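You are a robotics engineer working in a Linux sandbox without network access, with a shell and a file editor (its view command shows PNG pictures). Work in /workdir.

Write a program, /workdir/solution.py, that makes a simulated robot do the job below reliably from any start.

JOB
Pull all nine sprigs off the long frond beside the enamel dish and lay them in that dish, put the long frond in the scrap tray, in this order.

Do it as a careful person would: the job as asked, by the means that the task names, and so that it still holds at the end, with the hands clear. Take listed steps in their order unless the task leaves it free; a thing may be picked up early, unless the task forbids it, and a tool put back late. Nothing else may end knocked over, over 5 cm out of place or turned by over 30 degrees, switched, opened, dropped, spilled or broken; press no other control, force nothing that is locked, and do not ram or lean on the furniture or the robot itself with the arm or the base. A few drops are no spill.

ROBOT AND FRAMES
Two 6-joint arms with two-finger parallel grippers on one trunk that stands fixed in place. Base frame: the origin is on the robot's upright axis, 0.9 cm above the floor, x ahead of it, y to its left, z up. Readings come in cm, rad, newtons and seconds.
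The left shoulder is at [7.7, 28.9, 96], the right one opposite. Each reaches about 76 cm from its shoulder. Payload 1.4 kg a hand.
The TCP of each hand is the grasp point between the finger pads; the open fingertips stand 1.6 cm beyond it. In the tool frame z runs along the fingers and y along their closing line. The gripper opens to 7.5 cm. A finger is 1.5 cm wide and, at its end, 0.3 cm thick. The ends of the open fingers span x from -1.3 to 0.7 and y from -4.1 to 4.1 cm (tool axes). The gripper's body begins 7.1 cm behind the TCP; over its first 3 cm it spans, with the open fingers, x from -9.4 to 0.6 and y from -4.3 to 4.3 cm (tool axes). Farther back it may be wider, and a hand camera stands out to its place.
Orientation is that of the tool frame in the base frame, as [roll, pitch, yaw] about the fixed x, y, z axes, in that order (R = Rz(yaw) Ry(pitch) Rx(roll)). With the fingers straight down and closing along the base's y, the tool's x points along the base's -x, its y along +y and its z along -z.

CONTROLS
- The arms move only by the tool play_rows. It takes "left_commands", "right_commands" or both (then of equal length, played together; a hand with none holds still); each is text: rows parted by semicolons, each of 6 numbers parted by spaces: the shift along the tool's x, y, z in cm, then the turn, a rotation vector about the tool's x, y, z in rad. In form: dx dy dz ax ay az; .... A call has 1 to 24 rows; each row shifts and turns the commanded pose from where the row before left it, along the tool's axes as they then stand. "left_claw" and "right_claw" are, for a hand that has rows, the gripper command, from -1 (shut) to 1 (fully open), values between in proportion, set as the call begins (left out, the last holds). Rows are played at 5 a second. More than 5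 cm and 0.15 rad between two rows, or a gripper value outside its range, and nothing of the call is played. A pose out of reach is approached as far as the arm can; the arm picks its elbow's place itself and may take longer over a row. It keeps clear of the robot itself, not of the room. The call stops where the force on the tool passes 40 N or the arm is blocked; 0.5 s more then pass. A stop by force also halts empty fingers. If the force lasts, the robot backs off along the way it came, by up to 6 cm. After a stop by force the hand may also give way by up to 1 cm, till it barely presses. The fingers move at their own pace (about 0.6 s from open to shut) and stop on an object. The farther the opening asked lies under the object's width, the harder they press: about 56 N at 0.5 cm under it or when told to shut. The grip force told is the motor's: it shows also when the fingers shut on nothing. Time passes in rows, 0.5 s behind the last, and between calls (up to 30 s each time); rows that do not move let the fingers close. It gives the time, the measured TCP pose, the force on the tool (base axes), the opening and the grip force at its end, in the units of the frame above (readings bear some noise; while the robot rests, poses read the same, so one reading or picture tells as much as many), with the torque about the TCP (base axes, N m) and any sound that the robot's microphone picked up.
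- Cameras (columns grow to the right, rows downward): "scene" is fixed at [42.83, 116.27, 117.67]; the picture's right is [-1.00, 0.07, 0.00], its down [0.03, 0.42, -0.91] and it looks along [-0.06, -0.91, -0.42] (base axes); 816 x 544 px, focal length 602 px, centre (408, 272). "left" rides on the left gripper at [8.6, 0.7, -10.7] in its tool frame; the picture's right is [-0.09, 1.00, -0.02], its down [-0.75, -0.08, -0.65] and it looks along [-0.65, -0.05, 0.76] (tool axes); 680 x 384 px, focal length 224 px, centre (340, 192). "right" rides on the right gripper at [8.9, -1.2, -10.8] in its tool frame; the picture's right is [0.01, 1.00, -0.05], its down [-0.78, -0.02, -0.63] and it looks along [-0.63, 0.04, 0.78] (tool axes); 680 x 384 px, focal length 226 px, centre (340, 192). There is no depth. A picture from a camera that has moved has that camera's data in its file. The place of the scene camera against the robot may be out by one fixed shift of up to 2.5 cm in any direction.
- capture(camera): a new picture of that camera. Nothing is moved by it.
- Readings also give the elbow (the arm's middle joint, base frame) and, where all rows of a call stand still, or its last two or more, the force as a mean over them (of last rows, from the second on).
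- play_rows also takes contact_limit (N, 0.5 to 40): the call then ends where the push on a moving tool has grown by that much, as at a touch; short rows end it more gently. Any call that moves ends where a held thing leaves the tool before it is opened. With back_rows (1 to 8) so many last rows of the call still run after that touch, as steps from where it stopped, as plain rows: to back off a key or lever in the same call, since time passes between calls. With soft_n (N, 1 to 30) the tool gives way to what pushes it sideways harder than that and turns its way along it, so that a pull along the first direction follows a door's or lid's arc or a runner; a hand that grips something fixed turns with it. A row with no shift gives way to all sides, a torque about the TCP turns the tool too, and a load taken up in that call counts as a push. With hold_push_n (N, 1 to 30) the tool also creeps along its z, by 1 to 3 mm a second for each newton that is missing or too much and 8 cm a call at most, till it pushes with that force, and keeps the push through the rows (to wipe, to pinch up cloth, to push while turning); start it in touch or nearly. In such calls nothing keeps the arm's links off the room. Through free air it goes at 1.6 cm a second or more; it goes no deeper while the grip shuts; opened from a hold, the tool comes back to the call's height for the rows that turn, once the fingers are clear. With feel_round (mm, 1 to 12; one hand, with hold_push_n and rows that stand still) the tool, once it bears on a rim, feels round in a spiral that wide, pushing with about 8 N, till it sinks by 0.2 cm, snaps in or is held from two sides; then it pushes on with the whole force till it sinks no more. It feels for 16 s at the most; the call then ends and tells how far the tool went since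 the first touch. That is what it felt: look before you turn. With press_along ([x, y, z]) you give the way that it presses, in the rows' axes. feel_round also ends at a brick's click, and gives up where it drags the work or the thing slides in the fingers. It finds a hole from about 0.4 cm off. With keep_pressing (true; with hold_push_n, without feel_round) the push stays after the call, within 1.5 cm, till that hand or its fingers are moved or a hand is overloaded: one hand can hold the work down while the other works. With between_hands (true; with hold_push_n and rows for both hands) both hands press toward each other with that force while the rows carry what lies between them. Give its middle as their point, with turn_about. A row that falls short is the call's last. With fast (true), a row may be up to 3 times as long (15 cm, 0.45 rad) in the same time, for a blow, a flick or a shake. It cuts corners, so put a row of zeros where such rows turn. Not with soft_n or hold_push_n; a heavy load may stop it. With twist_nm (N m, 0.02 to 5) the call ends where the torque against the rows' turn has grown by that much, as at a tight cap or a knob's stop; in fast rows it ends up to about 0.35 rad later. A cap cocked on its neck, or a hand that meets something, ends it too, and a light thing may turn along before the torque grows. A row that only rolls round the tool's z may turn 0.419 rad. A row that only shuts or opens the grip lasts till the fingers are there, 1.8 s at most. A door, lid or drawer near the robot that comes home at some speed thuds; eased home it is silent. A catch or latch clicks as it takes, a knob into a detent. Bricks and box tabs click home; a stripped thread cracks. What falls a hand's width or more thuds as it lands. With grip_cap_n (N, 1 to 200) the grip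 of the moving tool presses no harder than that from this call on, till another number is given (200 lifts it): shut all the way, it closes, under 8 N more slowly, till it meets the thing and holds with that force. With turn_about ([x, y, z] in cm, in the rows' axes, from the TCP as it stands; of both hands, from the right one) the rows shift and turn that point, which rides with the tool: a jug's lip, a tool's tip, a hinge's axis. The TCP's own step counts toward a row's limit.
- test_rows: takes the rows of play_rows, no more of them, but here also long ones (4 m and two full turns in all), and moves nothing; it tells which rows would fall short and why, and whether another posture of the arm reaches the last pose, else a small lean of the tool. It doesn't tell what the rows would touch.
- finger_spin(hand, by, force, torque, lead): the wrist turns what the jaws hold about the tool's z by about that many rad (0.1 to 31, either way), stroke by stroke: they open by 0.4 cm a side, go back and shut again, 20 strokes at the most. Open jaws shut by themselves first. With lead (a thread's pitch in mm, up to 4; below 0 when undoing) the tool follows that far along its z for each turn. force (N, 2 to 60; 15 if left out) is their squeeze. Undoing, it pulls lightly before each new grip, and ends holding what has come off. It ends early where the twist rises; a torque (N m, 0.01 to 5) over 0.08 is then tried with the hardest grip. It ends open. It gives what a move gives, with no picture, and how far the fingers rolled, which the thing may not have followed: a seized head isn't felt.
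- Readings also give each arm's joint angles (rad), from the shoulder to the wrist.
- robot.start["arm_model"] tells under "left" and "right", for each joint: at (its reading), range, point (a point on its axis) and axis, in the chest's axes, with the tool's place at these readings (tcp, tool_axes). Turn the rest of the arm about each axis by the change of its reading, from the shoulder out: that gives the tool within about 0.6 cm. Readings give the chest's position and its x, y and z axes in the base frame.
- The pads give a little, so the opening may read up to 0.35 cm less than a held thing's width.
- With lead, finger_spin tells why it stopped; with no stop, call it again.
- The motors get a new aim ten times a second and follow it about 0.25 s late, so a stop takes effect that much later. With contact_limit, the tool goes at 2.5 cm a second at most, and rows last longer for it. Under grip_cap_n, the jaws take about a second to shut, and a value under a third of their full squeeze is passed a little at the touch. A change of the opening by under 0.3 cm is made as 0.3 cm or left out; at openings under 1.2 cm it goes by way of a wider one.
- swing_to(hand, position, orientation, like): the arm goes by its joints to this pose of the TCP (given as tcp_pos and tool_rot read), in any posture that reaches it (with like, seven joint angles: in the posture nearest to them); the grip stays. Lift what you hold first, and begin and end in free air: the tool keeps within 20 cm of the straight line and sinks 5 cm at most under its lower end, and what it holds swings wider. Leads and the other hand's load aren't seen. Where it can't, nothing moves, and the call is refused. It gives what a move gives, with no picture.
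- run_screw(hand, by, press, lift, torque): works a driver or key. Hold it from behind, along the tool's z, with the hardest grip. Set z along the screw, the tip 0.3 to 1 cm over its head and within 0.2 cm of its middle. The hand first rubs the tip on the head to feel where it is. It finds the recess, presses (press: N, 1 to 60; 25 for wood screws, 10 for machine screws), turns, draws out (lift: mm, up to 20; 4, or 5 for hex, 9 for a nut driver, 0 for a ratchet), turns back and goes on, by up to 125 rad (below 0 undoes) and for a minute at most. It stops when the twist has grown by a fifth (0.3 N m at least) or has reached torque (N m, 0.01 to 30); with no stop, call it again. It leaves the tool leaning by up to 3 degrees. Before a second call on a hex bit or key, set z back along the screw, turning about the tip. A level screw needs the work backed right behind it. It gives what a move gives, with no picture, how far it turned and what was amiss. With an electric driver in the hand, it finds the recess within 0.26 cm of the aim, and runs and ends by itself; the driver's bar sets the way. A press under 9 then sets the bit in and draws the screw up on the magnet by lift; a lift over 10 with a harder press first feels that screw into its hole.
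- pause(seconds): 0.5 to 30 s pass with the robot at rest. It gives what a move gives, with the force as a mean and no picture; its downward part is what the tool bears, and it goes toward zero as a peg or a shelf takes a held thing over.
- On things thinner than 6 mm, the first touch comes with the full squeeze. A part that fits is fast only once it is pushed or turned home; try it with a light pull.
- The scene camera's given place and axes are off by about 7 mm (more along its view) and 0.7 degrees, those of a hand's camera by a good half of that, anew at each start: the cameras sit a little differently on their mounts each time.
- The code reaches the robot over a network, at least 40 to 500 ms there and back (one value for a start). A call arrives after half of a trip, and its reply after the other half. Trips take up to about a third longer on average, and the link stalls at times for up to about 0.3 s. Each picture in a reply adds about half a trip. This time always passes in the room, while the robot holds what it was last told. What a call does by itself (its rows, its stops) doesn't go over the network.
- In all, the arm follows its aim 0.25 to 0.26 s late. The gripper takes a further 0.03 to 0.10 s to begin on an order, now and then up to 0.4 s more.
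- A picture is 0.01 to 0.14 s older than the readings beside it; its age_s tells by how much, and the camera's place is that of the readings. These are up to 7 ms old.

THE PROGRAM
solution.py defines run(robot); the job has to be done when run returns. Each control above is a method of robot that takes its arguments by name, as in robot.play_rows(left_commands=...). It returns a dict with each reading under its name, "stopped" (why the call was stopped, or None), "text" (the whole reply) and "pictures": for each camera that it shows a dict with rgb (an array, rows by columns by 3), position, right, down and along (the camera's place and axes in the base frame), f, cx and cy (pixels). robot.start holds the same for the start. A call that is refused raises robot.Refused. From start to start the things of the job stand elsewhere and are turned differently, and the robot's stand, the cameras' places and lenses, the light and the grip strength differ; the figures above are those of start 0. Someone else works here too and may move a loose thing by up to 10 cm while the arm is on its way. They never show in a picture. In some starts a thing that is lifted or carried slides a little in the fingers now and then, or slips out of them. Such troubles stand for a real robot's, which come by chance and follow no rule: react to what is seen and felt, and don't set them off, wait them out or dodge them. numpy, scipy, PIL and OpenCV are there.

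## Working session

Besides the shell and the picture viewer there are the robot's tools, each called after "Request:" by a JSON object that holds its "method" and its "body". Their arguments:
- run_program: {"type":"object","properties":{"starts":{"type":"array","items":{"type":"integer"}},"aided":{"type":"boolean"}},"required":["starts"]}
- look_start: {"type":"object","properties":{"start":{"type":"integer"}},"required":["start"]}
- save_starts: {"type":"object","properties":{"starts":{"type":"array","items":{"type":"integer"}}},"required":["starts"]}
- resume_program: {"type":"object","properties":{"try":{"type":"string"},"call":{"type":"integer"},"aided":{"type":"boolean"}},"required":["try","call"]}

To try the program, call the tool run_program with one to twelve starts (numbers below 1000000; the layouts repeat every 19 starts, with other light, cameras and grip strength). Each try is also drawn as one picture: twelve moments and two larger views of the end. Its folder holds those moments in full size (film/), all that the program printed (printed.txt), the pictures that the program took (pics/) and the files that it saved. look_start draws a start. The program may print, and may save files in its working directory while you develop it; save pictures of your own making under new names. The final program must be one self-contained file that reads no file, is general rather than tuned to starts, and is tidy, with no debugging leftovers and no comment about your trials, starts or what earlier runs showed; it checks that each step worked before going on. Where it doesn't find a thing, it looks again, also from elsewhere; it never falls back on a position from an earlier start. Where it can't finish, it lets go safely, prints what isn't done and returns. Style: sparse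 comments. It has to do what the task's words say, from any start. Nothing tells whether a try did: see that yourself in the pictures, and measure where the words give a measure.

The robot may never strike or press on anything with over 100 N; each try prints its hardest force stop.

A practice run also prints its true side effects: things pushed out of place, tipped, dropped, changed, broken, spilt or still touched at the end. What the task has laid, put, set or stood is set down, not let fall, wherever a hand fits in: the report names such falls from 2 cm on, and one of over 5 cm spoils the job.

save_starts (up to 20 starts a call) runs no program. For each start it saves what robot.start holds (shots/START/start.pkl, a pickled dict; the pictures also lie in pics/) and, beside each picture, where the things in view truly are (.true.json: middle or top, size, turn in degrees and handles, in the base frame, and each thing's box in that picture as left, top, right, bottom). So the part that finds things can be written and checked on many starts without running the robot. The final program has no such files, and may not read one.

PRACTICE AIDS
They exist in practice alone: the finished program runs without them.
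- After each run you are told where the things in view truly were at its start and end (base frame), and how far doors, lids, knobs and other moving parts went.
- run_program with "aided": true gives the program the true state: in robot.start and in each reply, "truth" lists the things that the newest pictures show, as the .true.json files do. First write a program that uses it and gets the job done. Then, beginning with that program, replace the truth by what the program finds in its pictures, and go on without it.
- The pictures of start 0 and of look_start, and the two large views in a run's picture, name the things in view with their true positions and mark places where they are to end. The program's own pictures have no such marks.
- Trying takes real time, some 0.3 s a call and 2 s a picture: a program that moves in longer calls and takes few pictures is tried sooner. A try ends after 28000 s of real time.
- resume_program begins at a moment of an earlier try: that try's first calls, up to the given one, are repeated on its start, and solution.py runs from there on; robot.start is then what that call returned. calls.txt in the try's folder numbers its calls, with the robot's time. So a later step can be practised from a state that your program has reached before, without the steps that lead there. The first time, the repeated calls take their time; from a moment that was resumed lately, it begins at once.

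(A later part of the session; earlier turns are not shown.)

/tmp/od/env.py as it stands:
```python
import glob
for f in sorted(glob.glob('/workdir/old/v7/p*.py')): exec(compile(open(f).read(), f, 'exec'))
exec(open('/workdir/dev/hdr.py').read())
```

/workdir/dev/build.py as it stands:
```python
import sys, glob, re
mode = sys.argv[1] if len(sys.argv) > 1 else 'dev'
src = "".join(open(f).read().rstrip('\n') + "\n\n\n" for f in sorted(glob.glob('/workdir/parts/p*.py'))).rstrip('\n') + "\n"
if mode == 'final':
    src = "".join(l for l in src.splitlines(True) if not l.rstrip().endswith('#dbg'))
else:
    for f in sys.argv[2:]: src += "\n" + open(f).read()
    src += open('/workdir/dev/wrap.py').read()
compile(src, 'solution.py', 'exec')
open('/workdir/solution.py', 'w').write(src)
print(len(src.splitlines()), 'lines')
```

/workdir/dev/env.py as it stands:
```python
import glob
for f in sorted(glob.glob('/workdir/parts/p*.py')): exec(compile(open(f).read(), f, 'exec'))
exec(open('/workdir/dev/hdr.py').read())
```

```bash
cd /workdir; cat parts/p5_plan.py
```

```text
# ---------------------------------------------------------------- planning

# Heights over the bench: of a held frond, and of fingertips that cross the dish's rim or stay inside it.
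CARRY_HEIGHT, CROSSING_HEIGHT, HOVER_HEIGHT = 4.6, 4.3, 3.5
FINGER_THICKNESS, RELEASE, APPROACH_HEIGHT = 0.55, 1.6, 3.6


class Grasp:
    """A tool pose in the frame of the thing that it takes."""

    def __init__(self, tool, width, opening, cost):
        self.tool, self.width, self.opening, self.cost = tool, width, opening, cost
        self.tips = tool(FINGERTIP)

    def resembles(self, other):
        return np.linalg.norm(self.tips - other.tips) < 2 and np.abs(self.tool.R[:, 0] - other.tool.R[:, 0]).max() < 0.12


def pinched_width(outline):
    return np.ptp(outline[np.abs(outline[:, 0]) < 1.1, 1])


def edge_grasps(points, outward, others, leans, side_leans, backs):
    """Ways to pinch a sprig where both pads meet its outline squarely, with the fingers clear of other points.

    backs are the distances by which the hand may keep short of the sprig's widest place. A hand that
    faces outward reaches deeper, since the sprig would tip out under the fingers' sloping edges.
    """
    edge, along = polygon_points(convex(points[:, :2])), np.arange(-4, 4, 0.1)
    ways, costs = [], []
    for yaw in np.radians(np.arange(-180, 180, 5)):
        frame = Pose.level(points.mean(0) * [1, 1, 0], yaw)
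        own, outline, near = map(frame.inverse, (points, edge, others))
        cuts = np.abs(outline[:, 0] - along[:, None]) < 0.3
        chords = np.where(cuts, outline[:, 1], -9).max(1) - np.where(cuts, outline[:, 1], 9).min(1)
        sides, width = (own[:, 1].min(), own[:, 1].max()), np.ptp(own[:, 1])
        heights = [own[np.abs(own[:, 1] - side) < 0.3, 2].mean() for side in sides]
        widest = along[chords > chords.max() - 0.15]
        spot = np.array([widest.mean(), np.mean(sides), np.mean(heights)])
        ways.append((frame @ Pose(spot), near - lifted(spot[:2]), width, heights[1] - heights[0], np.ptp(widest)))
        taper = np.abs(outline[outline[:, 0] > spot[0] + 2.5, 1:2] - sides).min(initial=0.25)
        wedging = pinched_width((outline - spot) @ rot(0.2 * np.sign(outward[1]) * UP)) - pinched_width(outline - spot)
        costs.append(8 * (width - chords.max()) + 0.3 * width - 5 * taper - 15 * min(wedging, 0.1))
    costs = ndimage.uniform_filter1d(costs, 5, mode="wrap")
    grasps = []
    for i, lean, side_lean, back in itertools.product(np.flatnonzero(costs < costs.min() + 2.5), leans, side_leans, backs):
        frame, near, width, step, flank = ways[i]
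        ahead, aside, up = (near + [back, 0, 0]).T
        front = 1.25 + np.maximum(0.4 * up, 0.1 + 1.3 * lean) + 0.6 * np.maximum(-aside * side_lean, 0)
        abreast = (-ahead < 1.25 + min(0.4, 1.6 * lean) * up) & (ahead < front)
        beside = np.abs(aside[abreast]).min(initial=9) - width / 2
        gap = min((FULL_OPENING - width) / 2, 0.6 * (beside - FINGER_THICKNESS), 1.2)
        if gap > 0.45:
            uneven = abs(step - width * side_lean)
            deeper = (0.45 + uneven / 3) * (frame.R[:, 0] @ outward > 0)
            tool = hand_at(frame([-back, 0, -deeper]), frame.yaw, lean, side_lean, PAD)
            awkward = lean + 4 * lean ** 3 + 15 * side_lean ** 2 + 8 * (back / max(flank, 1)) ** 2 + 1.5 * uneven ** 2
            grasps.append(Grasp(tool, width, width + 2 * gap, costs[i] + 4 * (1.2 - gap) ** 2 + awkward))
    least = min((grasp.cost for grasp in grasps), default=0)
    return [Grasp(grasp.tool, grasp.width, grasp.opening, 1.5 * (grasp.cost - least)) for grasp in grasps]


def stem_grasp(along, yaw, lean, side_lean, below, cost):
    """A grasp across the stem whose lowest finger corner comes that far below the stem."""
    tool = hand_at([along, 0, STEM_RADIUS], yaw, lean, side_lean)
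    lowest = tool([[x, 0, FINGERTIP[2]] for x in (-1.3, 0.7)])[:, 2].min()
    down = unit(np.cross([1, 0, 0], tool.R[:, 1]))
    return Grasp(tool.shifted(-(lowest + below) * down / down[2]), 2 * STEM_RADIUS, 2.4, cost)


def butt_grasps():
    """Holds on a lying frond that keep the hand and its camera as far from the sprigs as they can."""
    return [stem_grasp(along, -np.pi, lean, side_lean, 0, lean + 2 * abs(side_lean) + 20 * side_lean ** 2 + 0.3 * along)
            for along in (2.1, 3.0) for lean in np.arange(-0.55, 0.61, 0.05)
            for side_lean in np.arange(-0.28, 0.29, 0.04)]


def air_grasps(places, leans):
    return [stem_grasp(along, -np.pi, lean, side_lean, 0.8, 0.3 * i + 0.5 * j + 2 * abs(side_lean))
            for i, along in enumerate(places) for j, lean in enumerate(leans) for side_lean in (0, 0.2, 0.4)]


def middle_grasps():
    return [stem_grasp(STEM_LENGTH / 2 + off, yaw, lean, side_lean, 0, 0.2 * abs(off) - lean + 3 * abs(side_lean))
            for off, yaw, lean, side_lean
            in itertools.product((0, -4, 4, 8), (0, -np.pi), (0, 0.15, 0.3), (0, -0.13, 0.13, -0.26, 0.26))]


def upright(hold):
    """A hold about the stem's middle, with the hand facing along x and not leaning aside."""
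    R = rot(np.pi * (hold.R[1, 1] < 0) * UP) @ rot([-np.arctan(hold.R[2, 1] / hold.R[1, 1]), 0, 0])
    return Pose(-R @ STEM_MIDDLE, R) @ hold


def backdrop(tool, z):
    """Spots at a height that the camera sees behind what the hand comes down on."""
    spots = tool(PAD) + plane_grid((-2, 2.1), (-2, 2.1), 0.5).reshape(-1, 3)
    rays = spots - (tool(CAMERA) + np.outer([0, APPROACH_HEIGHT], UP))[:, None]
    return (spots + rays * (z - spots[:, 2:]) / np.minimum(rays[..., 2:], -1)).reshape(-1, 3)


def carry_height(hold):
    """Height for a held frond at which the hand's body, too, stays well off the bench."""
    return max(CARRY_HEIGHT, 2.5 - hold(HandShape(0).points)[:, 2].min())


class Site:
    """The dish and the tray on a free strip of bench, which has tall things along its far side."""

    def __init__(self):
        self.dish, self.tray = Dish(), Tray()
        self.strip = self.near_end = None

    def is_clear(self, tool, opening):
        shape = HandShape(opening)
        along, aside, up = self.strip.inverse(tool(shape.points)).T
        behind = (along > -25) & (aside < -np.interp(up, (4, 9), (14, 11))) & (up < 16)
        rims = np.vstack([vessel.pose(vessel.edge) for vessel in (self.dish, self.tray)])
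        return up.min() > 0.3 and not behind.any() and shape.distance(tool, rims) > 0.4

    def wrist_room(self, arm, p, R):
        """How far the wrist's motor keeps from the tall things, with a wider berth once it has brushed one."""
        _, aside, up = self.strip.inverse(arm.chain.wrist_motor(p, R)).T
        return np.maximum(aside + 10.5, up - 19) - min(arm.brushes, 3)

    def plan_meeting(self, holder, in_hand, seat, grasps, outline, pull):
        """Where one arm should hold the frond for the other: (cost, frond's pose, grasp), or None.

        A sprig, which is to go by pull, comes over a free part of the dish if it can; the stem over bare bench.
        """
        hold, now, dish, taker = in_hand.inverse, holder.pose @ in_hand, self.dish, holder.other
        corners = lifted(convex(outline[:, :2]))
        for_sprig = pull is not None
        local = plane_grid((-39, 2), (-9, 12.1), 1 / 1.5, carry_height(hold)).reshape(-1, 3)
        exposure = np.interp(dish.edge_distance(local), (-5, 0, 4, 25), (0, 5, 5.5, 9) if for_sprig else (3, 1.2, 0, 0))

        def stations(grasp):
            return [grasp.tool, squared(grasp.tool).shifted(pull)] if for_sprig else [grasp.tool]

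        def crowding(grasp):
            holding, taking = HandShape(2 * STEM_RADIUS), HandShape(grasp.opening)
            apart = min(min(taking.distance(tool, seat(holding.points)), holding.distance(seat, tool(taking.points)))
                        for tool in stations(grasp) + [grasp.tool.shifted(up * UP) for up in (4, 7)])
            over = min(taking.distance(tool, outline[::4], taking.BEHIND_FINGERS) for tool in stations(grasp))
            tight = 1.5 * max(3 - apart, 0) ** 2 + max(2.5 - over, 0) ** 2 + 10 * max(1.3 - min(apart, over), 0)
            return grasp.cost + tight if min(apart, over) > 0.4 else np.inf

        best = (np.inf, None, None)
        for least, grasp in sorted(((crowding(grasp), grasp) for grasp in grasps), key=lambda item: item[0]):
            hands = [(tool, grasp.opening) for tool in stations(grasp)] + [(hold, 1.0)]
            shut = [(tool, grasp.width - 0.5) for tool in stations(grasp)]
            fingers = np.vstack([finger_points(tool, opening) for tool, opening in shut + hands])
            behind = backdrop(grasp.tool, SPRIG_HEIGHT - CARRY_HEIGHT)
            options = []
            for yaw in self.strip.yaw + np.radians(np.arange(-54, 55, 6)) if least < best[0] else ():
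                R = rot(yaw * UP)
                butts = dish.pose(local) - R @ (grasp.tips * [1, 1, 0])
                tips = dish.pose.inverse(butts[:, None] + fingers @ R.T)
                at_rim = np.abs(dish.edge_distance(tips)) < 2.2
                at_rim[:, -1] |= dish.edge_distance(tips[:, -1]) < 0
                rise = np.where(at_rim, CROSSING_HEIGHT - tips[..., 2], 0).max(1, initial=0)
                butts += np.outer(rise, UP)
                slack = np.minimum(holder.chain.slack(butts + R @ hold.p, R @ hold.R),
                                   taker.chain.slack(butts + R @ grasp.tool.p, R @ grasp.tool.R))
                berth = self.wrist_room(holder, butts + R @ hold.p, R @ hold.R)
                farthest = self.strip.inverse(butts[:, None] + corners @ R.T)[..., 1].min(1)
                astray, brink = (self.strip.inverse(butts + R @ spot)[:, 1] for spot in (STEM_ENDS[1] / 3, grasp.tips))
                room, tip_room = (dish.room(dish.pose.inverse(butts + R @ spot)) for spot in (grasp.tips, STEM_ENDS[1]))
                clutter = np.clip(1.5 - dish.room(dish.pose.inverse(butts[:, None] + behind @ R.T)) / 2, 0, 1).mean(1)
                cost = (least + exposure + 1.5 * rise + np.maximum(4 - room, 0) + 12 * clutter
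                        + np.maximum(2 * (brink - 5.5) if for_sprig else 0.7 * (3 - tip_room), 0)
                        + 0.03 * astray ** 2 + 1.5 * np.maximum(astray - 8, 0) + 10 * np.maximum(-berth, 0)
                        + 8 * np.maximum(0.3 - slack, 0) + 0.02 * np.linalg.norm(butts - now.p, axis=1)
                        + np.where((slack > 0.12) & (farthest > -13), 0, np.inf))
                options += [(cost[i], Pose(butts[i], R)) for i in np.argsort(cost)[:8] if cost[i] < best[0]]
            for cost, pose in sorted(options, key=lambda option: option[0]):
                if all(self.is_clear(pose @ tool, opening) for tool, opening in hands):
                    best = (cost, pose, grasp)
                    break
        return best if best[1] else None

    def plan_laying(self, arm, grasp, hull):
        """Tool pose in the dish's frame for a held sprig: on free floor, filling the dish from its far end."""
        dish, centre, edge = self.dish, lifted(hull.mean(0)), polygon_points(hull, 1.0)
        hold = squared(grasp.tool).shifted(-centre)
        leaves = np.vstack([edge, (edge[::3] + centre) / 2]) - centre
        fingers = np.vstack([finger_points(hold, grasp.width + more) for more in (0, RELEASE)])
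        spots = plane_grid((-10.2, 10.3), (-6, 6.1), 1 / 0.6).reshape(-1, 3)
        outward = heading(arm.bearing(dish.pose.p) - dish.pose.yaw - np.pi / 2)
        options = []
        for yaw in np.radians(np.arange(0, 360, 10)):
            points, tips = (spots[:, None] + part @ rot(yaw * UP).T for part in (leaves, fingers))
            inside = (dish.edge_distance(points).max(1) < -1.8) & (dish.edge_distance(tips).max(1) < -1.5)
            overlap = np.clip(1 - dish.room(points) / 0.5, 0, 1).mean(1)
            treading = np.clip(1.4 - dish.room(tips).min(1) / 0.6, 0, 1)
            packing = -spots[:, 0] - 0.5 * points[..., 0].min(1) - 0.25 * np.abs(spots[:, 1])
            for tilt in (0, 0.1, 0.2):
                R = rot(tilt * outward) @ rot(yaw * UP)
                height = np.maximum(np.minimum(6 * overlap, 1.5) - (leaves @ R[2]).min(),
                                    1.2 * treading - (fingers @ R[2]).min())
                places = spots + R @ hold.p + np.outer(dish.floor + height, UP)
                slack = arm.chain.slack(dish.pose(places), dish.pose.R @ R @ hold.R)
                cost = packing + 120 * overlap + 6 * treading + 12 * tilt + np.where(inside & (slack > 0.1), 0, np.inf)
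                options += [(cost[i], Pose(places[i], R @ hold.R))
                            for i in np.argsort(cost)[:20] if cost[i] < np.inf]
        tools = (tool for _, tool in sorted(options, key=lambda option: option[0]))
        return next((tool for tool in tools if self.is_clear(dish.pose @ tool, grasp.width + 1)), None)

    def plan_rest(self, arm, hold, spots):
        """Pose for a held frond over the strip: behind some spots, or as far back as can be reached."""
        along = self.strip.inverse(spots)[:, 0].min()
        for back, yaw in itertools.product(range(26, -24, -2), (0, -0.15, -0.3, -0.45)):
            pose = self.strip @ Pose.level([along - back, 1, carry_height(hold)], yaw) @ Pose([-14, 0, 0])
            if arm.slack(pose @ hold) > 0.08:
                return pose
        raise Setback("the frond can't be drawn back from the dish")

    def plan_scrapping(self, arm, hold):
        """Tool pose in the tray's frame that lays a stem, held in that way, along the tray's middle."""
        # From a hand that leans aside, the stem slides down the lower finger.
        for roll in sorted(np.arange(-0.7, 0.71, 0.1), key=lambda roll: abs(abs(roll) - 0.3)):
            tool = Pose((self.tray.floor + STEM_RADIUS) * UP, rot([roll, 0, 0])) @ upright(hold)
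            tool = tool.shifted(max(self.tray.floor + 0.3 - tool(FINGERTIP)[2], 0) * UP)
            if arm.slack(self.tray.pose @ tool) > 0.12 and self.is_clear(self.tray.pose @ tool, 1.0):
                return tool
        return None

    def resting_pose(self, pose):
        """How a bare stem comes to lie there on the bench, the dish and the tray."""
        along = np.linspace(-STEM_LENGTH / 2, STEM_LENGTH / 2, 67)
        middle = Pose.level(lifted(pose(STEM_MIDDLE)[:2], self.strip.p[2]), pose.yaw)
        support = np.zeros(len(along))
        for vessel, filling in ((self.dish, 1.5), (self.tray, 0)):
            distance = vessel.edge_distance((vessel.pose.inverse @ middle)(np.outer(along, [1, 0, 0])))
            support += np.where(distance < -0.7, vessel.floor + filling, vessel.height * (distance < 0))
        height, slope = min(((support - slope * along).max(), slope) for slope in np.linspace(-0.25, 0.25, 51))
        return middle @ Pose(height * UP, rot([0, -slope, 0])) @ Pose([-STEM_LENGTH / 2, 0, 0])

    def stray_leaves(self, view, centre, radius):
        """Leaves of a single sprig that lies near a spot, outside the dish or on its rim; or None."""
        per_cm = 5
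        grid = centre + plane_grid(*[(-radius - 10, radius + 10)] * 2, per_cm, SPRIG_HEIGHT / 2)
        along, aside, _ = np.moveaxis(self.strip.inverse(grid), -1, 0)
        leafy = np.nan_to_num(view.sample(view.unhidden(view.leaf), grid)) > 0.55
        leafy &= along > self.near_end + 4
        outside = np.float32(leafy & (self.dish.edge_distance(self.dish.pose.inverse(grid)) > 0)) / per_cm ** 2
        close, wide = (cv2.filter2D(outside, -1, disc(reach * per_cm)) for reach in (3, 10))
        likely = (close > 1) & (wide < 60) & (np.linalg.norm(grid - centre, axis=-1) < radius)
        likely &= (-11.5 < aside) & (aside < 20) & (unit(view.camera.p - grid)[..., 2] > 0.5)
        note("   strays?", close.max(), wide.max(), likely.any())  #dbg
        if not likely.any():
            return None
        spot, points = grid[likely][blur(outside, 1.5 * per_cm)[likely].argmax()], grid[leafy]
        for reach in (3, 3.3, 3.6):
            leaves = points[np.linalg.norm(points - spot, axis=1) < reach]
            spot = leaves.mean(0)
        return leaves
```

```bash
cd /workdir; cat parts/p1_geom.py parts/p2_arm.py
```

```text
"""Pull the sprigs off the frond, lay them in the enamel dish, put the stem in the scrap tray.

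The right hand learns the frond's shape from several pictures and holds it by its butt just
over the dish. The left hand lines up on one sprig after another by its own camera, pulls it
off and lays it down; then it takes the bare stem over. Lengths are in cm, angles in rad.
"""
import contextlib
import itertools

import cv2
import numpy as np
from scipy import ndimage
from scipy.optimize import least_squares
from scipy.spatial.transform import Rotation

UP = np.array([0.0, 0.0, 1.0])
FINGERS_DOWN = np.diag([-1.0, 1.0, -1.0])
FULL_OPENING = 7.5
# Places in the tool frame.
FINGERTIP, FINGER_POINT = np.array([0.0, 0.0, 1.6]), np.array([0.7, 0.0, 1.6])
PAD, CAMERA, MOTOR = np.array([-0.4, 0.0, -0.2]), np.array([8.8, 0.0, -10.8]), np.array([-10.0, 0.0, -16.0])


class Setback(Exception):
    """A step did not work out."""


# ---------------------------------------------------------------- geometry

def unit(v):
    v = np.asarray(v, float)
    return v / (np.linalg.norm(v, axis=-1, keepdims=True) + 1e-12)


def dot(a, b):
    return (a * b).sum(-1)


def wrap(angle):
    return (angle + np.pi) % (2 * np.pi) - np.pi


def heading(angle):
    return np.array([np.cos(angle), np.sin(angle), 0.0])


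def rot(vector):
    return cv2.Rodrigues(np.array(vector, float))[0]


def rotvec(matrix):
    return Rotation.from_matrix(matrix).as_rotvec()


def lifted(xy, z=0.0):
    xy = np.asarray(xy, float)
    return np.concatenate([xy, np.full(xy.shape[:-1] + (1,), z)], -1)


def convex(xy):
    return cv2.convexHull(np.float32(xy))[:, 0].astype(float)


def plane_grid(x_range, y_range, per_cm, z=0.0):
    x, y = np.meshgrid(np.arange(*x_range, 1 / per_cm), np.arange(*y_range, 1 / per_cm))
    return np.dstack([x, y, np.full_like(x, z)])


def blur(image, sigma):
    return cv2.GaussianBlur(np.float32(image), (0, 0), sigma)


def disc(radius):
    return cv2.getStructuringElement(cv2.MORPH_ELLIPSE, (2 * int(round(radius)) + 1,) * 2)


def softened(residuals, scale):
    return residuals / np.sqrt(1 + (residuals / scale) ** 2)


class Pose:
    def __init__(self, p=(0.0, 0.0, 0.0), R=np.eye(3)):
        self.p, self.R = np.array(p, float), np.array(R, float)

    @staticmethod
    def level(p, yaw):
        return Pose(p, rot(yaw * UP))

    def __call__(self, points):
        return np.asarray(points, float) @ self.R.T + self.p

    def __matmul__(self, other):
        return Pose(self(other.p), self.R @ other.R)

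    @property
    def inverse(self):
        return Pose(-self.p @ self.R, self.R.T)

    @property
    def yaw(self):
        return np.arctan2(self.R[1, 0], self.R[0, 0])

    def shifted(self, by):
        return Pose(self.p + by, self.R)

    def turned(self, vector, about):
        turn = rot(vector)
        return Pose(about + turn @ (self.p - about), turn @ self.R)


def hand_at(spot, yaw, lean=0.0, side_lean=0.0, part=FINGERTIP):
    """Tool pose with a part of the hand at a spot and the camera looking toward yaw."""
    R = rot(yaw * UP) @ rot([side_lean, 0, 0]) @ rot([0, -lean, 0]) @ FINGERS_DOWN
    return Pose(spot - R @ part, R)


def squared(tool):
    """The tool rolled about its pads so that both fingers are at one height."""
    across = tool.R[:, 1]
    return tool.turned(np.cross(across, unit(across * [1, 1, 0])), tool(PAD))


def finger_points(tool, opening):
    return tool(FINGER_POINT + np.outer([-0.5, 0.5], [0, opening, 0]))


def hovering(tool, z):
    return tool.shifted((z - tool(FINGER_POINT)[2]) * UP)


def hand_yaw(tool):
    return np.arctan2(-tool.R[1, 0] - tool.R[0, 1], tool.R[1, 1] - tool.R[0, 0])


def hand_path(start, goal, step, turn):
    """Poses along a straight line; the hand turns by way of facing ahead, as its wrist needs."""
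    yaws = hand_yaw(start), hand_yaw(goal)
    first, last = (rot(-yaw * UP) @ pose.R for yaw, pose in zip(yaws, (start, goal)))
    tilt = rotvec(first.T @ last)
    angle = np.linalg.norm(first @ tilt + (yaws[1] - yaws[0]) * UP)
    count = int(np.ceil(max(np.linalg.norm(goal.p - start.p) / step, angle / turn, 1)))
    return [Pose(start.p + part * (goal.p - start.p), rot(yaw * UP) @ first @ rot(part * tilt))
            for part, yaw in zip(np.linspace(0, 1, count + 1), np.linspace(*yaws, count + 1))]


class HandShape:
    """Boxes in the tool frame round the fingers, body, wrist and camera."""

    BEHIND_FINGERS = slice(2, None)

    def __init__(self, opening):
        half = opening / 2
        boxes = np.array([
            [-3.0, 0.7, half + 0.9, -1.2, 1.0], [-6.0, 0.7, min(half + 2.0, 4.8), -4.0, -1.2],
            [-8.5, 0.7, min(half + 3.0, 4.8), -7.1, -4.0], [-9.5, 0.7, 4.6, -10.2, -7.1],
            [-8.0, -0.8, 3.6, -15.0, -10.2], [-10.0, 1.2, 5.6, -28.0, -15.0],
            [7.0, 10.6, 2.6, -12.6, -9.0], [0.0, 7.0, 1.2, -12.5, -10.0]])
        self.low = np.c_[boxes[:, 0], -boxes[:, 2], boxes[:, 3]]
        self.high = np.c_[boxes[:, 1], boxes[:, 2], boxes[:, 4]]
        parts = np.array(list(itertools.product((0, 0.5, 1), repeat=3)))
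        self.points = (self.low[:, None] + parts * (self.high - self.low)[:, None]).reshape(-1, 3)

    def distance(self, tool, points, boxes=slice(None)):
        local = tool.inverse(points)[:, None]
        outside = np.maximum(self.low[boxes] - local, local - self.high[boxes])
        inside = np.minimum(outside.max(-1), 0)
        return (np.linalg.norm(np.maximum(outside, 0), axis=-1) + inside).min()


class Chain:
    """Closed-form inverse kinematics of one arm."""

    LEAST_ELBOW = 0.70

    def __init__(self, start, side):
        model = start["arm_model"][side]
        chest = Pose(start["chest position"], np.array(start["chest axes"]).T)
        limits = np.array(model["range"], float)
        free = limits[:, 1] > limits[:, 0]
        self.low, self.high = limits[free].T.copy()
        self.low[2] = self.LEAST_ELBOW
        points = chest(model["point"])[free]
        axes = (np.array(model["axis"], float) @ chest.R.T)[free]
        tool = chest @ Pose(model["tcp"], np.array(model["tool_axes"]).T)
        wrist = points[5] + axes[5] * dot(points[4] - points[5], axes[5])
        self.base = np.r_[points[0, :2], points[1, 2]]
        self.offset = np.linalg.norm(points[1] - self.base)
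        self.links = np.linalg.norm(np.diff(np.vstack([points[1:4], wrist]), axis=0), axis=1)
        self.wrist = tool.inverse(wrist)
        _, _, pitch, _, sway = self.wrist_frame(tool.p, tool.R)
        self.signs = np.sign(dot(axes, np.array([UP, pitch, pitch, pitch, sway, -tool.R[:, 2]])))
        self.zero = 0.0
        self.zero = np.array(model["at"], float)[free] - self.joints(tool.p, tool.R)

    def wrist_frame(self, p, R):
        wrist = p + R @ self.wrist - self.base
        radial = unit(wrist * [1, 1, 0])
        pitch = np.cross(UP, radial)
        link = unit(R[..., 2] - pitch * dot(R[..., 2], pitch)[..., None])
        return wrist, radial, pitch, link, np.cross(link, pitch)

    def joints(self, p, R):
        wrist, radial, pitch, link, sway = self.wrist_frame(p, R)
        upper, fore, last = self.links
        end = wrist - last * link
        out, up = dot(end, radial) - self.offset, end[..., 2]
        cosine = (out ** 2 + up ** 2 - upper ** 2 - fore ** 2) / (2 * upper * fore)
        elbow = np.arccos(np.clip(cosine, -1, 1)) - np.maximum(cosine - 1, 0)
        shoulder = np.arctan2(out, up) - np.arctan2(fore * np.sin(elbow), upper + fore * np.cos(elbow))
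        return self.zero + self.signs * np.stack([
            np.arctan2(radial[..., 1], radial[..., 0]), shoulder, elbow,
            np.pi - np.arctan2(dot(link, radial), -link[..., 2]) - shoulder - elbow,
            np.arcsin(np.clip(dot(R[..., 2], pitch), -1, 1)),
            np.arctan2(-dot(sway, R[..., 1]), -dot(sway, R[..., 0]))], -1)

    def slack(self, p, R):
        """Angle left to the nearest joint limit or to the robot's chest; below zero the pose is out of reach."""
        q, camera, motor = self.joints(p, R), p + R @ CAMERA - self.base, p + R @ MOTOR - self.base
        off_chest = np.minimum(np.maximum(camera[..., 0] - 12, camera[..., 2] + 8.5), motor[..., 0] - 12) / 12
        return np.minimum(np.minimum(q - self.low, self.high - q).min(-1), off_chest)

    def drawn_in(self, pose):
        """The pose itself, or the nearest one toward the shoulder that is within reach."""
        spots = pose.p + np.outer(np.arange(0, 16, 0.2), unit((self.base - pose.p) * [1, 1, 0]))
        return Pose(spots[(self.slack(spots, pose.R) > 0).argmax()], pose.R)

    def wrist_motor(self, p, R):
        """The end of the motor that sticks out from the wrist, away from the robot."""
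        wrist, _, _, _, sway = self.wrist_frame(p, R)
        return self.base + wrist + 10 * sway

    def wrist_axes(self, tool):
        _, _, pitch, _, sway = self.wrist_frame(tool.p, tool.R)
        return np.array([pitch, sway, tool.R[:, 2]])


# ---------------------------------------------------------------- robot

MOST_ROWS = 24
MOST_PUSH = 8
SLACK_GRIP, SPRIG_GRIP, FIRST_STEM_GRIP, STEM_GRIP, UNCAPPED = 0.35, 0.65, 7, 45, 200
NARROWEST_SPRIG = 2.8


def stated_camera(picture):
    axes = np.array([picture[name] for name in ("right", "down", "along")], float).T
    return Pose(picture["position"], Rotation.from_matrix(axes).as_matrix())


class View:
    """One picture with its camera, and colour measures balanced on the grey gripper."""

    def __init__(self, picture, camera, tool, opening, wrist_axes):
        self.picture, self.camera, self.tool = picture, camera, tool
        self.opening, self.wrist_axes = opening, wrist_axes
        self.f = float(picture["f"])
        self.centre = np.array([picture["cx"], picture["cy"]], float) - 0.5
        self.rgb = np.asarray(picture["rgb"])  #dbg
        logs = np.log(blur(picture["rgb"], 0.6) + 8)
        self.light = logs @ np.float32([0.4, 0.4, 0.2])
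        body = plane_grid((-8.6, -7.4), (-2.5, 2.5), 4, 0.3).reshape(-1, 3)
        finger = plane_grid((-5.5, -3), (0.7, 1.5), 5, 0.6).reshape(-1, 3) + [0, opening / 2, 0]
        gripper = np.vstack([body, finger, finger * [1, -1, 1]])[None, :, ::-1]
        grey = np.nanmedian(self.sample(logs, tool(gripper))[0], 0)
        logs -= grey
        self.green = logs @ np.float32([-0.75, 1, -0.25])
        self.blue = logs @ np.float32([-0.6, -0.4, 1])
        self.leaf = np.clip((self.green - 0.08) / 0.26, 0, 1)
        ridge = cv2.morphologyEx(blur(self.green, 0.8), cv2.MORPH_TOPHAT, disc(9))
        self.stalk = np.clip((ridge - 0.04) / 0.08, 0, 1) * (cv2.dilate(self.green, disc(2)) < 0.29)
        self.clutter = np.zeros(self.leaf.shape, bool)
        dull = (np.abs(blur(self.green, 1)) < 0.12) & (np.abs(blur(self.blue, 1)) < 0.13)
        self.light -= grey.mean()
        dull &= self.light < 0.45
        self.near_hand = self.hand_outline()
        self.hidden = cv2.morphologyEx(np.uint8(dull), cv2.MORPH_OPEN, disc(1)) & self.near_hand

    def hand_outline(self):
        mask = np.zeros(self.light.shape, np.uint8)
        half = self.opening / 2
        parts = [list(itertools.product((-9.5, 1.0), (-6, 6), (-11.5, -6.6)))]
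        for side in (-1, 1):
            ends = itertools.product((-1.6, 1.1), (side * (half - 0.5), side * (half + 0.9)), (2.1,))
            roots = itertools.product((-9.5, 1.1), (side * (half - 0.5), side * (half + 4)), (-7.1,))
            parts.append(list(ends) + list(roots))
        for corners in parts:
            cv2.fillConvexPoly(mask, np.int32(convex(self.pixels(self.tool(corners)))), 1)
        return mask

    def count_as_hand(self, points, radius):
        for (column, row), depth in zip(self.pixels(points), self.camera.inverse(points)[:, 2]):
            if depth > 2:
                cv2.circle(self.near_hand, (int(column), int(row)), int(self.f * radius / depth), 1, cv2.FILLED)

    def pixels(self, points):
        local = self.camera.inverse(points)
        return self.centre + self.f * local[..., :2] / np.maximum(local[..., 2:], 0.05)

    def rays(self, pixels):
        return unit(lifted((pixels - self.centre) / self.f, 1.0) @ self.camera.R.T)

    def sample(self, image, points):
        """The image at a grid of points in the room; nan outside the picture."""
        return cv2.remap(np.float32(image), np.float32(self.pixels(points)), None,
                         cv2.INTER_LINEAR, borderValue=(np.nan,) * 4)

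    def unhidden(self, image, margin=1):
        return np.where(cv2.dilate(self.hidden, disc(margin)) > 0, np.nan, image)

    def uncluttered(self, image, margin=1):
        return np.where(self.clutter, np.nan, self.unhidden(image, margin))


class Arm:
    """Moves one arm in poses that allow for the measured skew of its wrist."""

    def __init__(self, robot, side):
        self.robot, self.side, self.other = robot, side, None
        self.chain = Chain(robot.start, side)
        self.skew = np.zeros(3)
        self.camera_shift = np.zeros(3)
        self.opening, self.last_full = FULL_OPENING, None
        self.pops = self.brushes = 0
        self.read(robot.start)
        self.command = self.reading
        self.mount = self.reading.inverse @ stated_camera(robot.start["pictures"][side])

    def read(self, reply):
        angles = reply[self.side + "_tool_rot"]
        self.reading = Pose(reply[self.side + "_tcp_pos"], Rotation.from_euler("xyz", angles).as_matrix())
        if not self.empty:
            self.last_full = self.pose
        self.opening = float(reply[self.side + "_gripper_width"])
        self.squeeze = float(reply[self.side + "_gripper_force"])
        self.force = np.array(reply[self.side + "_contact_force"], float)
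        self.pops += sum(line.count("pop") for line in reply["text"].splitlines() if line.startswith("heard:"))

    def skewed(self, pose, way=1):
        return pose.turned(way * self.skew @ self.chain.wrist_axes(pose), pose.p)

    @property
    def pose(self):
        return self.skewed(self.reading)

    @property
    def empty(self):
        return self.opening < 0.1

    @property
    def pushing(self):
        return np.linalg.norm(self.force) > MOST_PUSH

    @property
    def aim(self):
        return self.skewed(self.command)

    def slack(self, pose):
        pose = self.skewed(pose, -1)
        return float(self.chain.slack(pose.p, pose.R))

    def bearing(self, spot):
        return np.arctan2(spot[1] - self.chain.base[1], spot[0] - self.chain.base[0])

    def play(self, rows, **options):
        text = "; ".join(" ".join(f"{value:.5f}" for value in row) for row in rows)
        reply = self.robot.play_rows(**{self.side + "_commands": text}, **options)
        self.read(reply)
        self.other.read(reply)
        for row in rows:
            self.command = self.command @ Pose(row[:3], rot(row[3:]))
        if "out of reach" in reply["text"] and not self.pushing:
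            note("     SHORT", [line for line in reply["text"].splitlines() if "out of reach" in line][0][55:])  #dbg
            self.command = self.reading
        brushed = "leant on" in reply["text"]
        self.brushes += brushed
        if reply["stopped"]:
            note("     SHORT", reply["stopped"])  #dbg
            self.command, self.other.command = self.reading, self.other.reading
            raise Setback(reply["stopped"])
        if brushed:
            raise Setback(f"the {self.side} arm brushed against something")

    def move(self, pose, speed=16.0, via=()):
        path = [self.command]
        for goal in (*via, pose):
            for waypoint in hand_path(path[-1], self.skewed(goal, -1), speed / 5, min(0.13, 0.012 * speed))[1:]:
                path += hand_path(path[-1], self.chain.drawn_in(waypoint), 4.5, 0.145)[1:]
        rows = [np.r_[(b.p - a.p) @ a.R, rotvec(a.R.T @ b.R)] for a, b in itertools.pairwise(path)]
        for first in range(0, len(rows), MOST_ROWS):
            self.play(rows[first:first + MOST_ROWS])
        if np.linalg.norm(self.reading.p - self.command.p) > 1.4: note("     SHORT", self.side, self.reading.p - self.command.p, self.slack(pose))  #dbg

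    def shift(self, by, speed=6.0):
        self.move(self.aim.shifted(by), speed)

    def settle(self, pose, speed=6.0, within=0.12, tries=3):
        """Go to a pose and work off the lag that the joints' friction leaves."""
        if np.linalg.norm(pose.p - self.pose.p) > 1.5:
            self.move(pose.shifted(0.25 * UP * (pose.p[2] > self.pose.p[2] - 1)), speed)
        for attempt in range(tries):
            miss = pose.p - self.pose.p
            turn = np.linalg.norm(rotvec(self.aim.R.T @ pose.R))
            if self.pushing or (np.abs(miss).max() < within and turn < 0.015):
                break
            lead = np.clip(self.aim.p + miss * (0.8 if attempt > 1 else 1) - pose.p, -2, 2)
            self.move(pose.shifted(lead), speed)
        if self.pushing:
            self.move(Pose(self.pose.p + unit(self.force), self.aim.R), speed)
            raise Setback(f"the {self.side} hand met something")

    def touch_down(self, deepest):
        """Sink in small steps till the hand stops following, then take the push off."""
        held_up = 0
        while self.command.p[2] > deepest - 1.2 and held_up < 2 and not self.pushing:
            before = self.reading.p[2]
            self.shift(-0.25 * UP)
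            stuck = before - self.reading.p[2] < 0.07 and self.reading.p[2] - self.command.p[2] > 0.3
            held_up = held_up + 1 if stuck else 0
        self.shift((self.reading.p[2] - self.command.p[2] - 0.15) * UP)
        note("   touched", held_up == 2, self.reading.p[2] - deepest)  #dbg

    def park(self, height):
        pose = hand_at(lifted(self.chain.base[:2] * [1, 1.3] + [28, 0], height), 0)
        if np.linalg.norm(pose.p - self.pose.p) > 3:
            self.move(pose)

    def claw(self, width):
        return {self.side + "_claw": float(np.clip(2 * width / FULL_OPENING - 1, -1, 1))}

    def open(self, width):
        width = min(width, FULL_OPENING)
        for _ in range(3):
            if abs(self.opening - width) > 0.3:
                self.play([np.zeros(6)], **self.claw(width))

    def grip(self, force):
        """Shut the jaws with that force; gives the opening once they have come to rest."""
        self.play([np.zeros(6)] * 4, grip_cap_n=force, **self.claw(0))
        for _ in range(3):
            before = self.opening
            self.play([np.zeros(6)] * 2)
            if abs(self.opening - before) < 0.12:
                break
        return self.opening

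    def feel(self, **order):
        """The jaws' force after a row at rest. Jaws that sink into something soft may report having lost it."""
        with contextlib.suppress(Setback):
            self.play([np.zeros(6)], **order)
        return self.squeeze

    def pinch(self, force=SPRIG_GRIP, widest=FULL_OPENING):
        """Close on a sprig by the smallest steps till it pushes back; a capped grip would overshoot and crush it."""
        width = self.opening
        for _ in range(18):
            if self.opening < NARROWEST_SPRIG:
                break
            if self.opening < widest and np.median([self.feel() for _ in range(5)]) > force:
                return True
            width = min(self.opening - 0.2, width - 0.015)
            self.feel(grip_cap_n=UNCAPPED, **self.claw(width))
        return False

    def look(self):
        return self.view(self.robot.capture(camera=self.side)["pictures"][self.side])

    def calibrate(self, views):
        """Put the camera's mount right by the fingertips; gives the views anew."""
        shift = fingertip_shift(views)
        if shift is None or np.abs(self.camera_shift + shift).max() > 2:
            raise Setback(f"the {self.side} fingertips weren't made out")
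        self.camera_shift = self.camera_shift + shift
        note("   camera shift", self.side, self.camera_shift)  #dbg
        return [self.view(view.picture) for view in views]

    def view(self, picture):
        self.reading = stated_camera(picture) @ self.mount.inverse
        tool = self.pose
        camera = tool @ self.mount.shifted(self.camera_shift)
        return View(picture, camera, tool, self.opening, self.chain.wrist_axes(tool))

    def viewpoint(self, spot, yaw, height, ahead=0.35):
        """A reachable pose whose camera, that high over a spot, sees it that far off the tool's z."""
        bearing = self.bearing(spot)
        yaw = bearing + np.clip(wrap(yaw - bearing), -1.8, 1.8)
        for lean in np.arange(-0.15, 1.0, 0.05):
            R = rot(lean * heading(bearing - np.pi / 2)) @ rot(yaw * UP) @ FINGERS_DOWN
            ray = R @ [-np.sin(ahead), 0, np.cos(ahead)]
            pose = Pose(spot + ray * height / ray[2] - R @ CAMERA, R)
            if self.slack(pose) > 0.06:
                return pose
        return None

    def look_at(self, spot, yaw, height, ahead=0.35):
        pose = self.viewpoint(np.asarray(spot, float), yaw, height, ahead)
        if pose is not None:
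            self.move(pose)
        return self.look()
```

```bash
cd /workdir; cat dev/t72.py; echo ------; cat dev/t68.py; echo -----; cat dev/q.sh; cat dev/m.sh; ls runs | tail -30
```

```text
exec(open('/workdir/dev/env.py').read())
for run in sys.argv[2:]:
    L,F,S,views=load_sights(run)
    for s in map(int,sys.argv[1]):
        P=np.vstack([F.leaves[s],lifted(SPRIG_ROOTS[s],STEM_RADIUS)]);best={}
        G=edge_grasps(P,SPRIG_DIRECTIONS[s],F.outline(list(range(s))),(0.25, 0.4, 0.55), (0, -0.15, 0.15, -0.3, 0.3), (0,.2,.4,.7,1.0,1.3))
        for g in G:
            y=int(round(np.degrees(hand_yaw(g.tool))/5)*5)
            if y not in best or g.cost<best[y].cost: best[y]=g
        print(run[14:],f's{s}',*[f"{y}:{g.cost:.1f}/{(g.opening-g.width)/2:.1f}" for y,g in sorted(best.items()) if g.cost<(9 if s==6 else 1.5)])
------
exec(open('/workdir/dev/env.py').read())
ims=[]
for spec in sys.argv[1:]:
    run,s=spec.split(':');run='runs/'+run.replace('_','_start');s=int(s)
    L,F,S,views=load_sights(run)
    l=[l for l in open(run+'/notes.txt') if f'PULL {s} ' in l][-1];c=int(l.split()[0][1:])
    k=max(i for i in S if i<c);tool=Pose(*S[k]['views'][0][2]);pose=Pose(*S[k]['out'])
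    q=tool.inverse(pose(np.vstack([F.leaves[s],lifted(SPRIG_ROOTS[s],STEM_RADIUS)])))
    im=np.full((330,380,3),255,np.uint8);K=28
    P=lambda a:np.int32(np.c_[190+K*a[:,0],100+K*a[:,1]]);Z=lambda a:np.int32(np.c_[190+K*a[:,0],265+K*a[:,-1]])
    for p,z,y in zip(P(q),Z(q),q[:,1]):
        col=(0,0,255) if y>q[:,1].max()-.35 else (255,0,0) if y<q[:,1].min()+.35 else (90,180,90)
        cv2.circle(im,tuple(map(int,p)),1,col,-1)
        if col[1]: cv2.circle(im,tuple(map(int,z)),0,col,-1)
    for z,y in zip(Z(q),q[:,1]):
        col=(0,0,255) if y>q[:,1].max()-.35 else (255,0,0) if y<q[:,1].min()+.35 else None
        if col: cv2.circle(im,tuple(map(int,z)),1,col,-1)
    cv2.polylines(im,[P(convex(q[:,:2]))],True,(0,0,0));cv2.circle(im,tuple(map(int,P(q)[-1])),4,(0,0,0));cv2.circle(im,tuple(map(int,Z(q)[-1])),4,(0,0,0))
    for y in (q[:,1].min()-.1,q[:,1].max()+.1): cv2.polylines(im,[P(np.array([[-2,y],[.7,y]]))],False,(0,0,0),3)
    cv2.polylines(im,[Z(np.array([[.7,-2],[.7,1.6],[.7-1.3*3.6,-2]]))],False,(0,0,0))
    cv2.putText(im,spec,(5,15),0,.5,(0,0,0));ims.append(im)
sheet(ims,4,scale=1)
-----
for r in "$@"; do echo -n "${r:5:3}_${r:14} "; grep PULL $r/notes.txt | sed 's/.*PULL //' | awk '{printf "%s:%s%s ", $1,$6,($5<3.2?"X":"")}'; echo; grep -E "SETBACK|FAILED|FORCE|ATTACHED|STRAY|snap|thud|crack|Traceback" $r/notes.txt | sed 's/  */ /g; s/ [0-9]*s\]/]/' | cut -c1-90 | head -${N:-8}; done
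cd /workdir
(python3 dev/mock.py $1 0 1 2 3 4 5 6 7 8 9 > /tmp/m1 2>&1 &  python3 dev/mock.py $1 10 11 12 13 14 15 16 17 18 > /tmp/m2 2>&1; wait); cat /tmp/m1 /tmp/m2 | sed 's/pluck.frond-left:1.1[0-9]*//; s/learn_frond.bowl right:[-0-9.]*//' | cut -c1-230 | head -${H:-45}
054_start142
055_start148
056_start148
057_start148
058_start148
059_start148
060_start141
060_start142
060_start143
060_start147
060_start148
060_start150
061_start141
061_start143
061_start144
061_start145
061_start146
061_start149
062_start141
062_start143
062_start144
062_start145
062_start146
062_start149
063_start141
063_start145
063_start146
063_start149
064_start149
065_start149
```

```bash
cd /workdir; bash dev/q.sh runs/06[0-3]_*
```

```text
060_141 8:2 7:0X 6:2 5:2 4:2 3:1 2:1 1:0X 0:1 
[117] HEARD play_rows heard: pop, thud
[150] SETBACK no sprig came away in the fingers
[288] HEARD play_rows heard: thud
[317] SETBACK a sprig slipped out of the hand
[511] SETBACK no sprig came away in the fingers
[568] STRAY left [-22.16 0.81 0.9 ] 321 1836
[572] STRAY left [-22.58 0.55 0.9 ] 346 1674
[574] STRAY left [-22.75 0.43 0.9 ] 357 1890
060_142 8:1 7:1 6:1 5:1 4:1 3:1 2:1 1:1 0:1 
060_143 8:1 7:1 6:1 5:1 4:0 4:0 3:0 4:1 2:1 1:1 0:0 0:0 
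[301] SETBACK no sprig came away in the fingers
[369] SETBACK no sprig came away in the fingers
[379] ATTACHED [0, 1, 2, 3] -> [0, 1, 2, 3, 4] [0, 1, 2, 3] [ nan 0.76 0.78 0.84 0.79 0.01
[460] HEARD play_rows heard: thud
[657] SETBACK no sprig came away in the fingers
[726] SETBACK no sprig came away in the fingers
060_147 8:1 7:1 6:1 5:1 4:1 3:1 2:1 1:0 0:1 
060_148 8:1 7:1 6:1 5:1 4:1 3:1 2:1 1:0 0:1 
[441] HEARD play_rows heard: snap
060_150 8:2 7:2 6:2 5:3 4:2 3:1 2:1 1:1 0:1 
061_141 8:2 7:0 6:2 5:2 4:0 3:2 2:1 1:1 0:1X 
[242] HEARD play_rows heard: snap
[503] SETBACK no sprig came away in the fingers
061_143 8:1 7:1 6:1X 5:1 4:1 3:1 2:1 1:0 0:1 
[171] SETBACK no sprig came away in the fingers
[253] SETBACK the dish was moved
061_144 8:1 7:1 6:1 5:1 4:1 3:1 2:1 1:1 0:1 
061_145 8:2 7:2 6:2X 5:1X 4:1 3:1 2:1 1:1 0:1 
[175] HEARD play_rows heard: pop, thud
[196] SETBACK no sprig came away in the fingers
[219] HEARD play_rows heard: pop, thud
[240] SETBACK no sprig came away in the fingers
061_146 8:1 7:1 6:2X 5:1 4:4 3:1 2:1 1:1 0:1 
[163] HEARD play_rows heard: pop, thud
[184] SETBACK no sprig came away in the fingers
061_149 8:1 7:1 6:1 5:1 4:2 3:0 2:1 
[299] HEARD play_rows heard: snap
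[355] SETBACK the hands can't meet at the next sprig
[357] SETBACK the hands can't meet at the next sprig
[359] SETBACK the hands can't meet at the next sprig
[361] SETBACK the hands can't meet at the next sprig
[363] SETBACK the hands can't meet at the next sprig
[365] SETBACK the hands can't meet at the next sprig
[365] FAILED the hands can't meet at the next sprig
062_141 8:2 7:2 6:2X 5:2 4:2 3:1 2:1 1:1 0:1 
[223] SETBACK no sprig came away in the fingers
062_143 8:2 7:1 6:1 5:1 4:1 3:1 2:1 1:1 0:1 
062_144 8:1 7:1 6:1X 5:2 4:1 3:1 2:1 1:1 0:1 
[206] SETBACK no sprig came away in the fingers
062_145 8:2 7:3 6:2 5:2 4:2 3:1 2:1 1:1 0:1 
[215] HEARD play_rows heard: thud
[231] SETBACK a sprig slipped out of the hand
062_146 8:1 7:1 6:1 5:1 4:1 3:1 2:1 1:1X 0:1 
[528] SETBACK no sprig came away in the fingers
062_149 8:2 7:2 6:2X 5:1 4:1 3:1 2:1 1:1 0:1 
063_141 8:3 7:1 6:2X 5:1 4:1 3:1 2:1 1:1 0:1 
[248] SETBACK no sprig came away in the fingers
063_145 8:3 7:1 6:1 5:1 4:2 3:1 2:1 1:1 0:1 
063_146 8:2 7:1 6:1 5:1 4:2 3:1 2:1 1:1 0:1 
063_149 8:2 7:1 6:2 5:1X 4:1 3:1 2:1 1:1 0:1 
[315] SETBACK no sprig came away in the fingers
```

```bash
cd /workdir; python3 dev/build.py dev; time python3 dev/mock.py none 16 2>&1 | tail -5 | cut -c1-300; python3 dev/t72.py 6 runs/063_* runs/062_start14[34]; python3 dev/t68.py 063_141:6 063_145:6 063_146:6 063_149:6 062_141:6 062_144:6 062_149:6 062_143:6
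```

```text
1961 lines
16 in dish 9 stem -2.4 regrips 1 659s 518 calls 72 pics cpu 28 pluck/hands:1.5 lay/frond-left:0.85
141 s6 -75:1.1/0.7 -70:0.3/0.7 -65:0.6/0.6 -60:1.4/0.6 -55:2.0/0.5 -50:7.1/0.5 95:5.9/0.6 100:3.0/0.6 105:0.8/0.7 110:0.0/0.7 115:0.5/0.6 120:1.4/0.6 125:2.3/0.5 130:2.1/0.6 135:2.5/0.8 140:0.5/1.0 145:2.9/1.2
145 s6 -80:2.0/0.6 -75:0.9/0.7 -70:0.7/0.7 -65:1.2/0.6 -60:6.7/0.6 90:6.8/0.5 95:3.4/0.5 100:1.0/0.6 105:0.0/0.7 110:0.2/0.7 115:1.0/0.6 120:2.3/0.5 125:7.3/0.6 130:6.1/0.6 135:3.4/0.8 140:3.3/1.2
146 s6 -85:1.4/0.7 -80:0.3/0.7 -75:0.9/0.7 -70:1.1/0.6 -65:1.7/0.6 -60:6.7/0.6 90:4.1/0.7 95:1.5/0.7 100:0.0/0.7 105:0.2/0.7 110:0.5/0.6 115:1.9/0.6 120:4.3/0.5 125:7.3/0.5 135:7.1/0.9
149 s6 -80:1.7/0.7 -75:1.0/0.7 -70:0.6/0.7 -65:0.9/0.6 -60:6.2/0.6 95:4.0/0.7 100:0.9/0.7 105:0.1/0.7 110:0.0/0.7 115:1.0/0.6 120:3.5/0.6 125:7.2/0.6 130:5.4/0.7 135:2.8/0.9 140:5.0/1.2 145:7.6/1.2
143 s6 -80:2.9/0.7 -75:1.0/0.7 -70:0.4/0.7 -65:0.8/0.6 -60:1.6/0.6 -55:6.7/0.6 95:5.6/0.7 100:2.5/0.7 105:0.6/0.7 110:0.0/0.7 115:0.6/0.6 120:2.1/0.6 125:3.8/0.5 130:6.0/0.6 135:1.2/0.7 140:1.0/1.0
144 s6 -85:0.9/0.7 -80:0.0/0.8 -75:0.6/0.8 -70:1.2/0.7 -65:1.8/0.6 -60:6.3/0.6 90:3.6/0.7 95:1.3/0.7 100:0.0/0.8 105:0.2/0.8 110:0.7/0.7 115:1.6/0.6 120:4.4/0.6 125:7.3/0.6
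real	0m28.792s
user	0m28.620s
sys	0m0.208s
```

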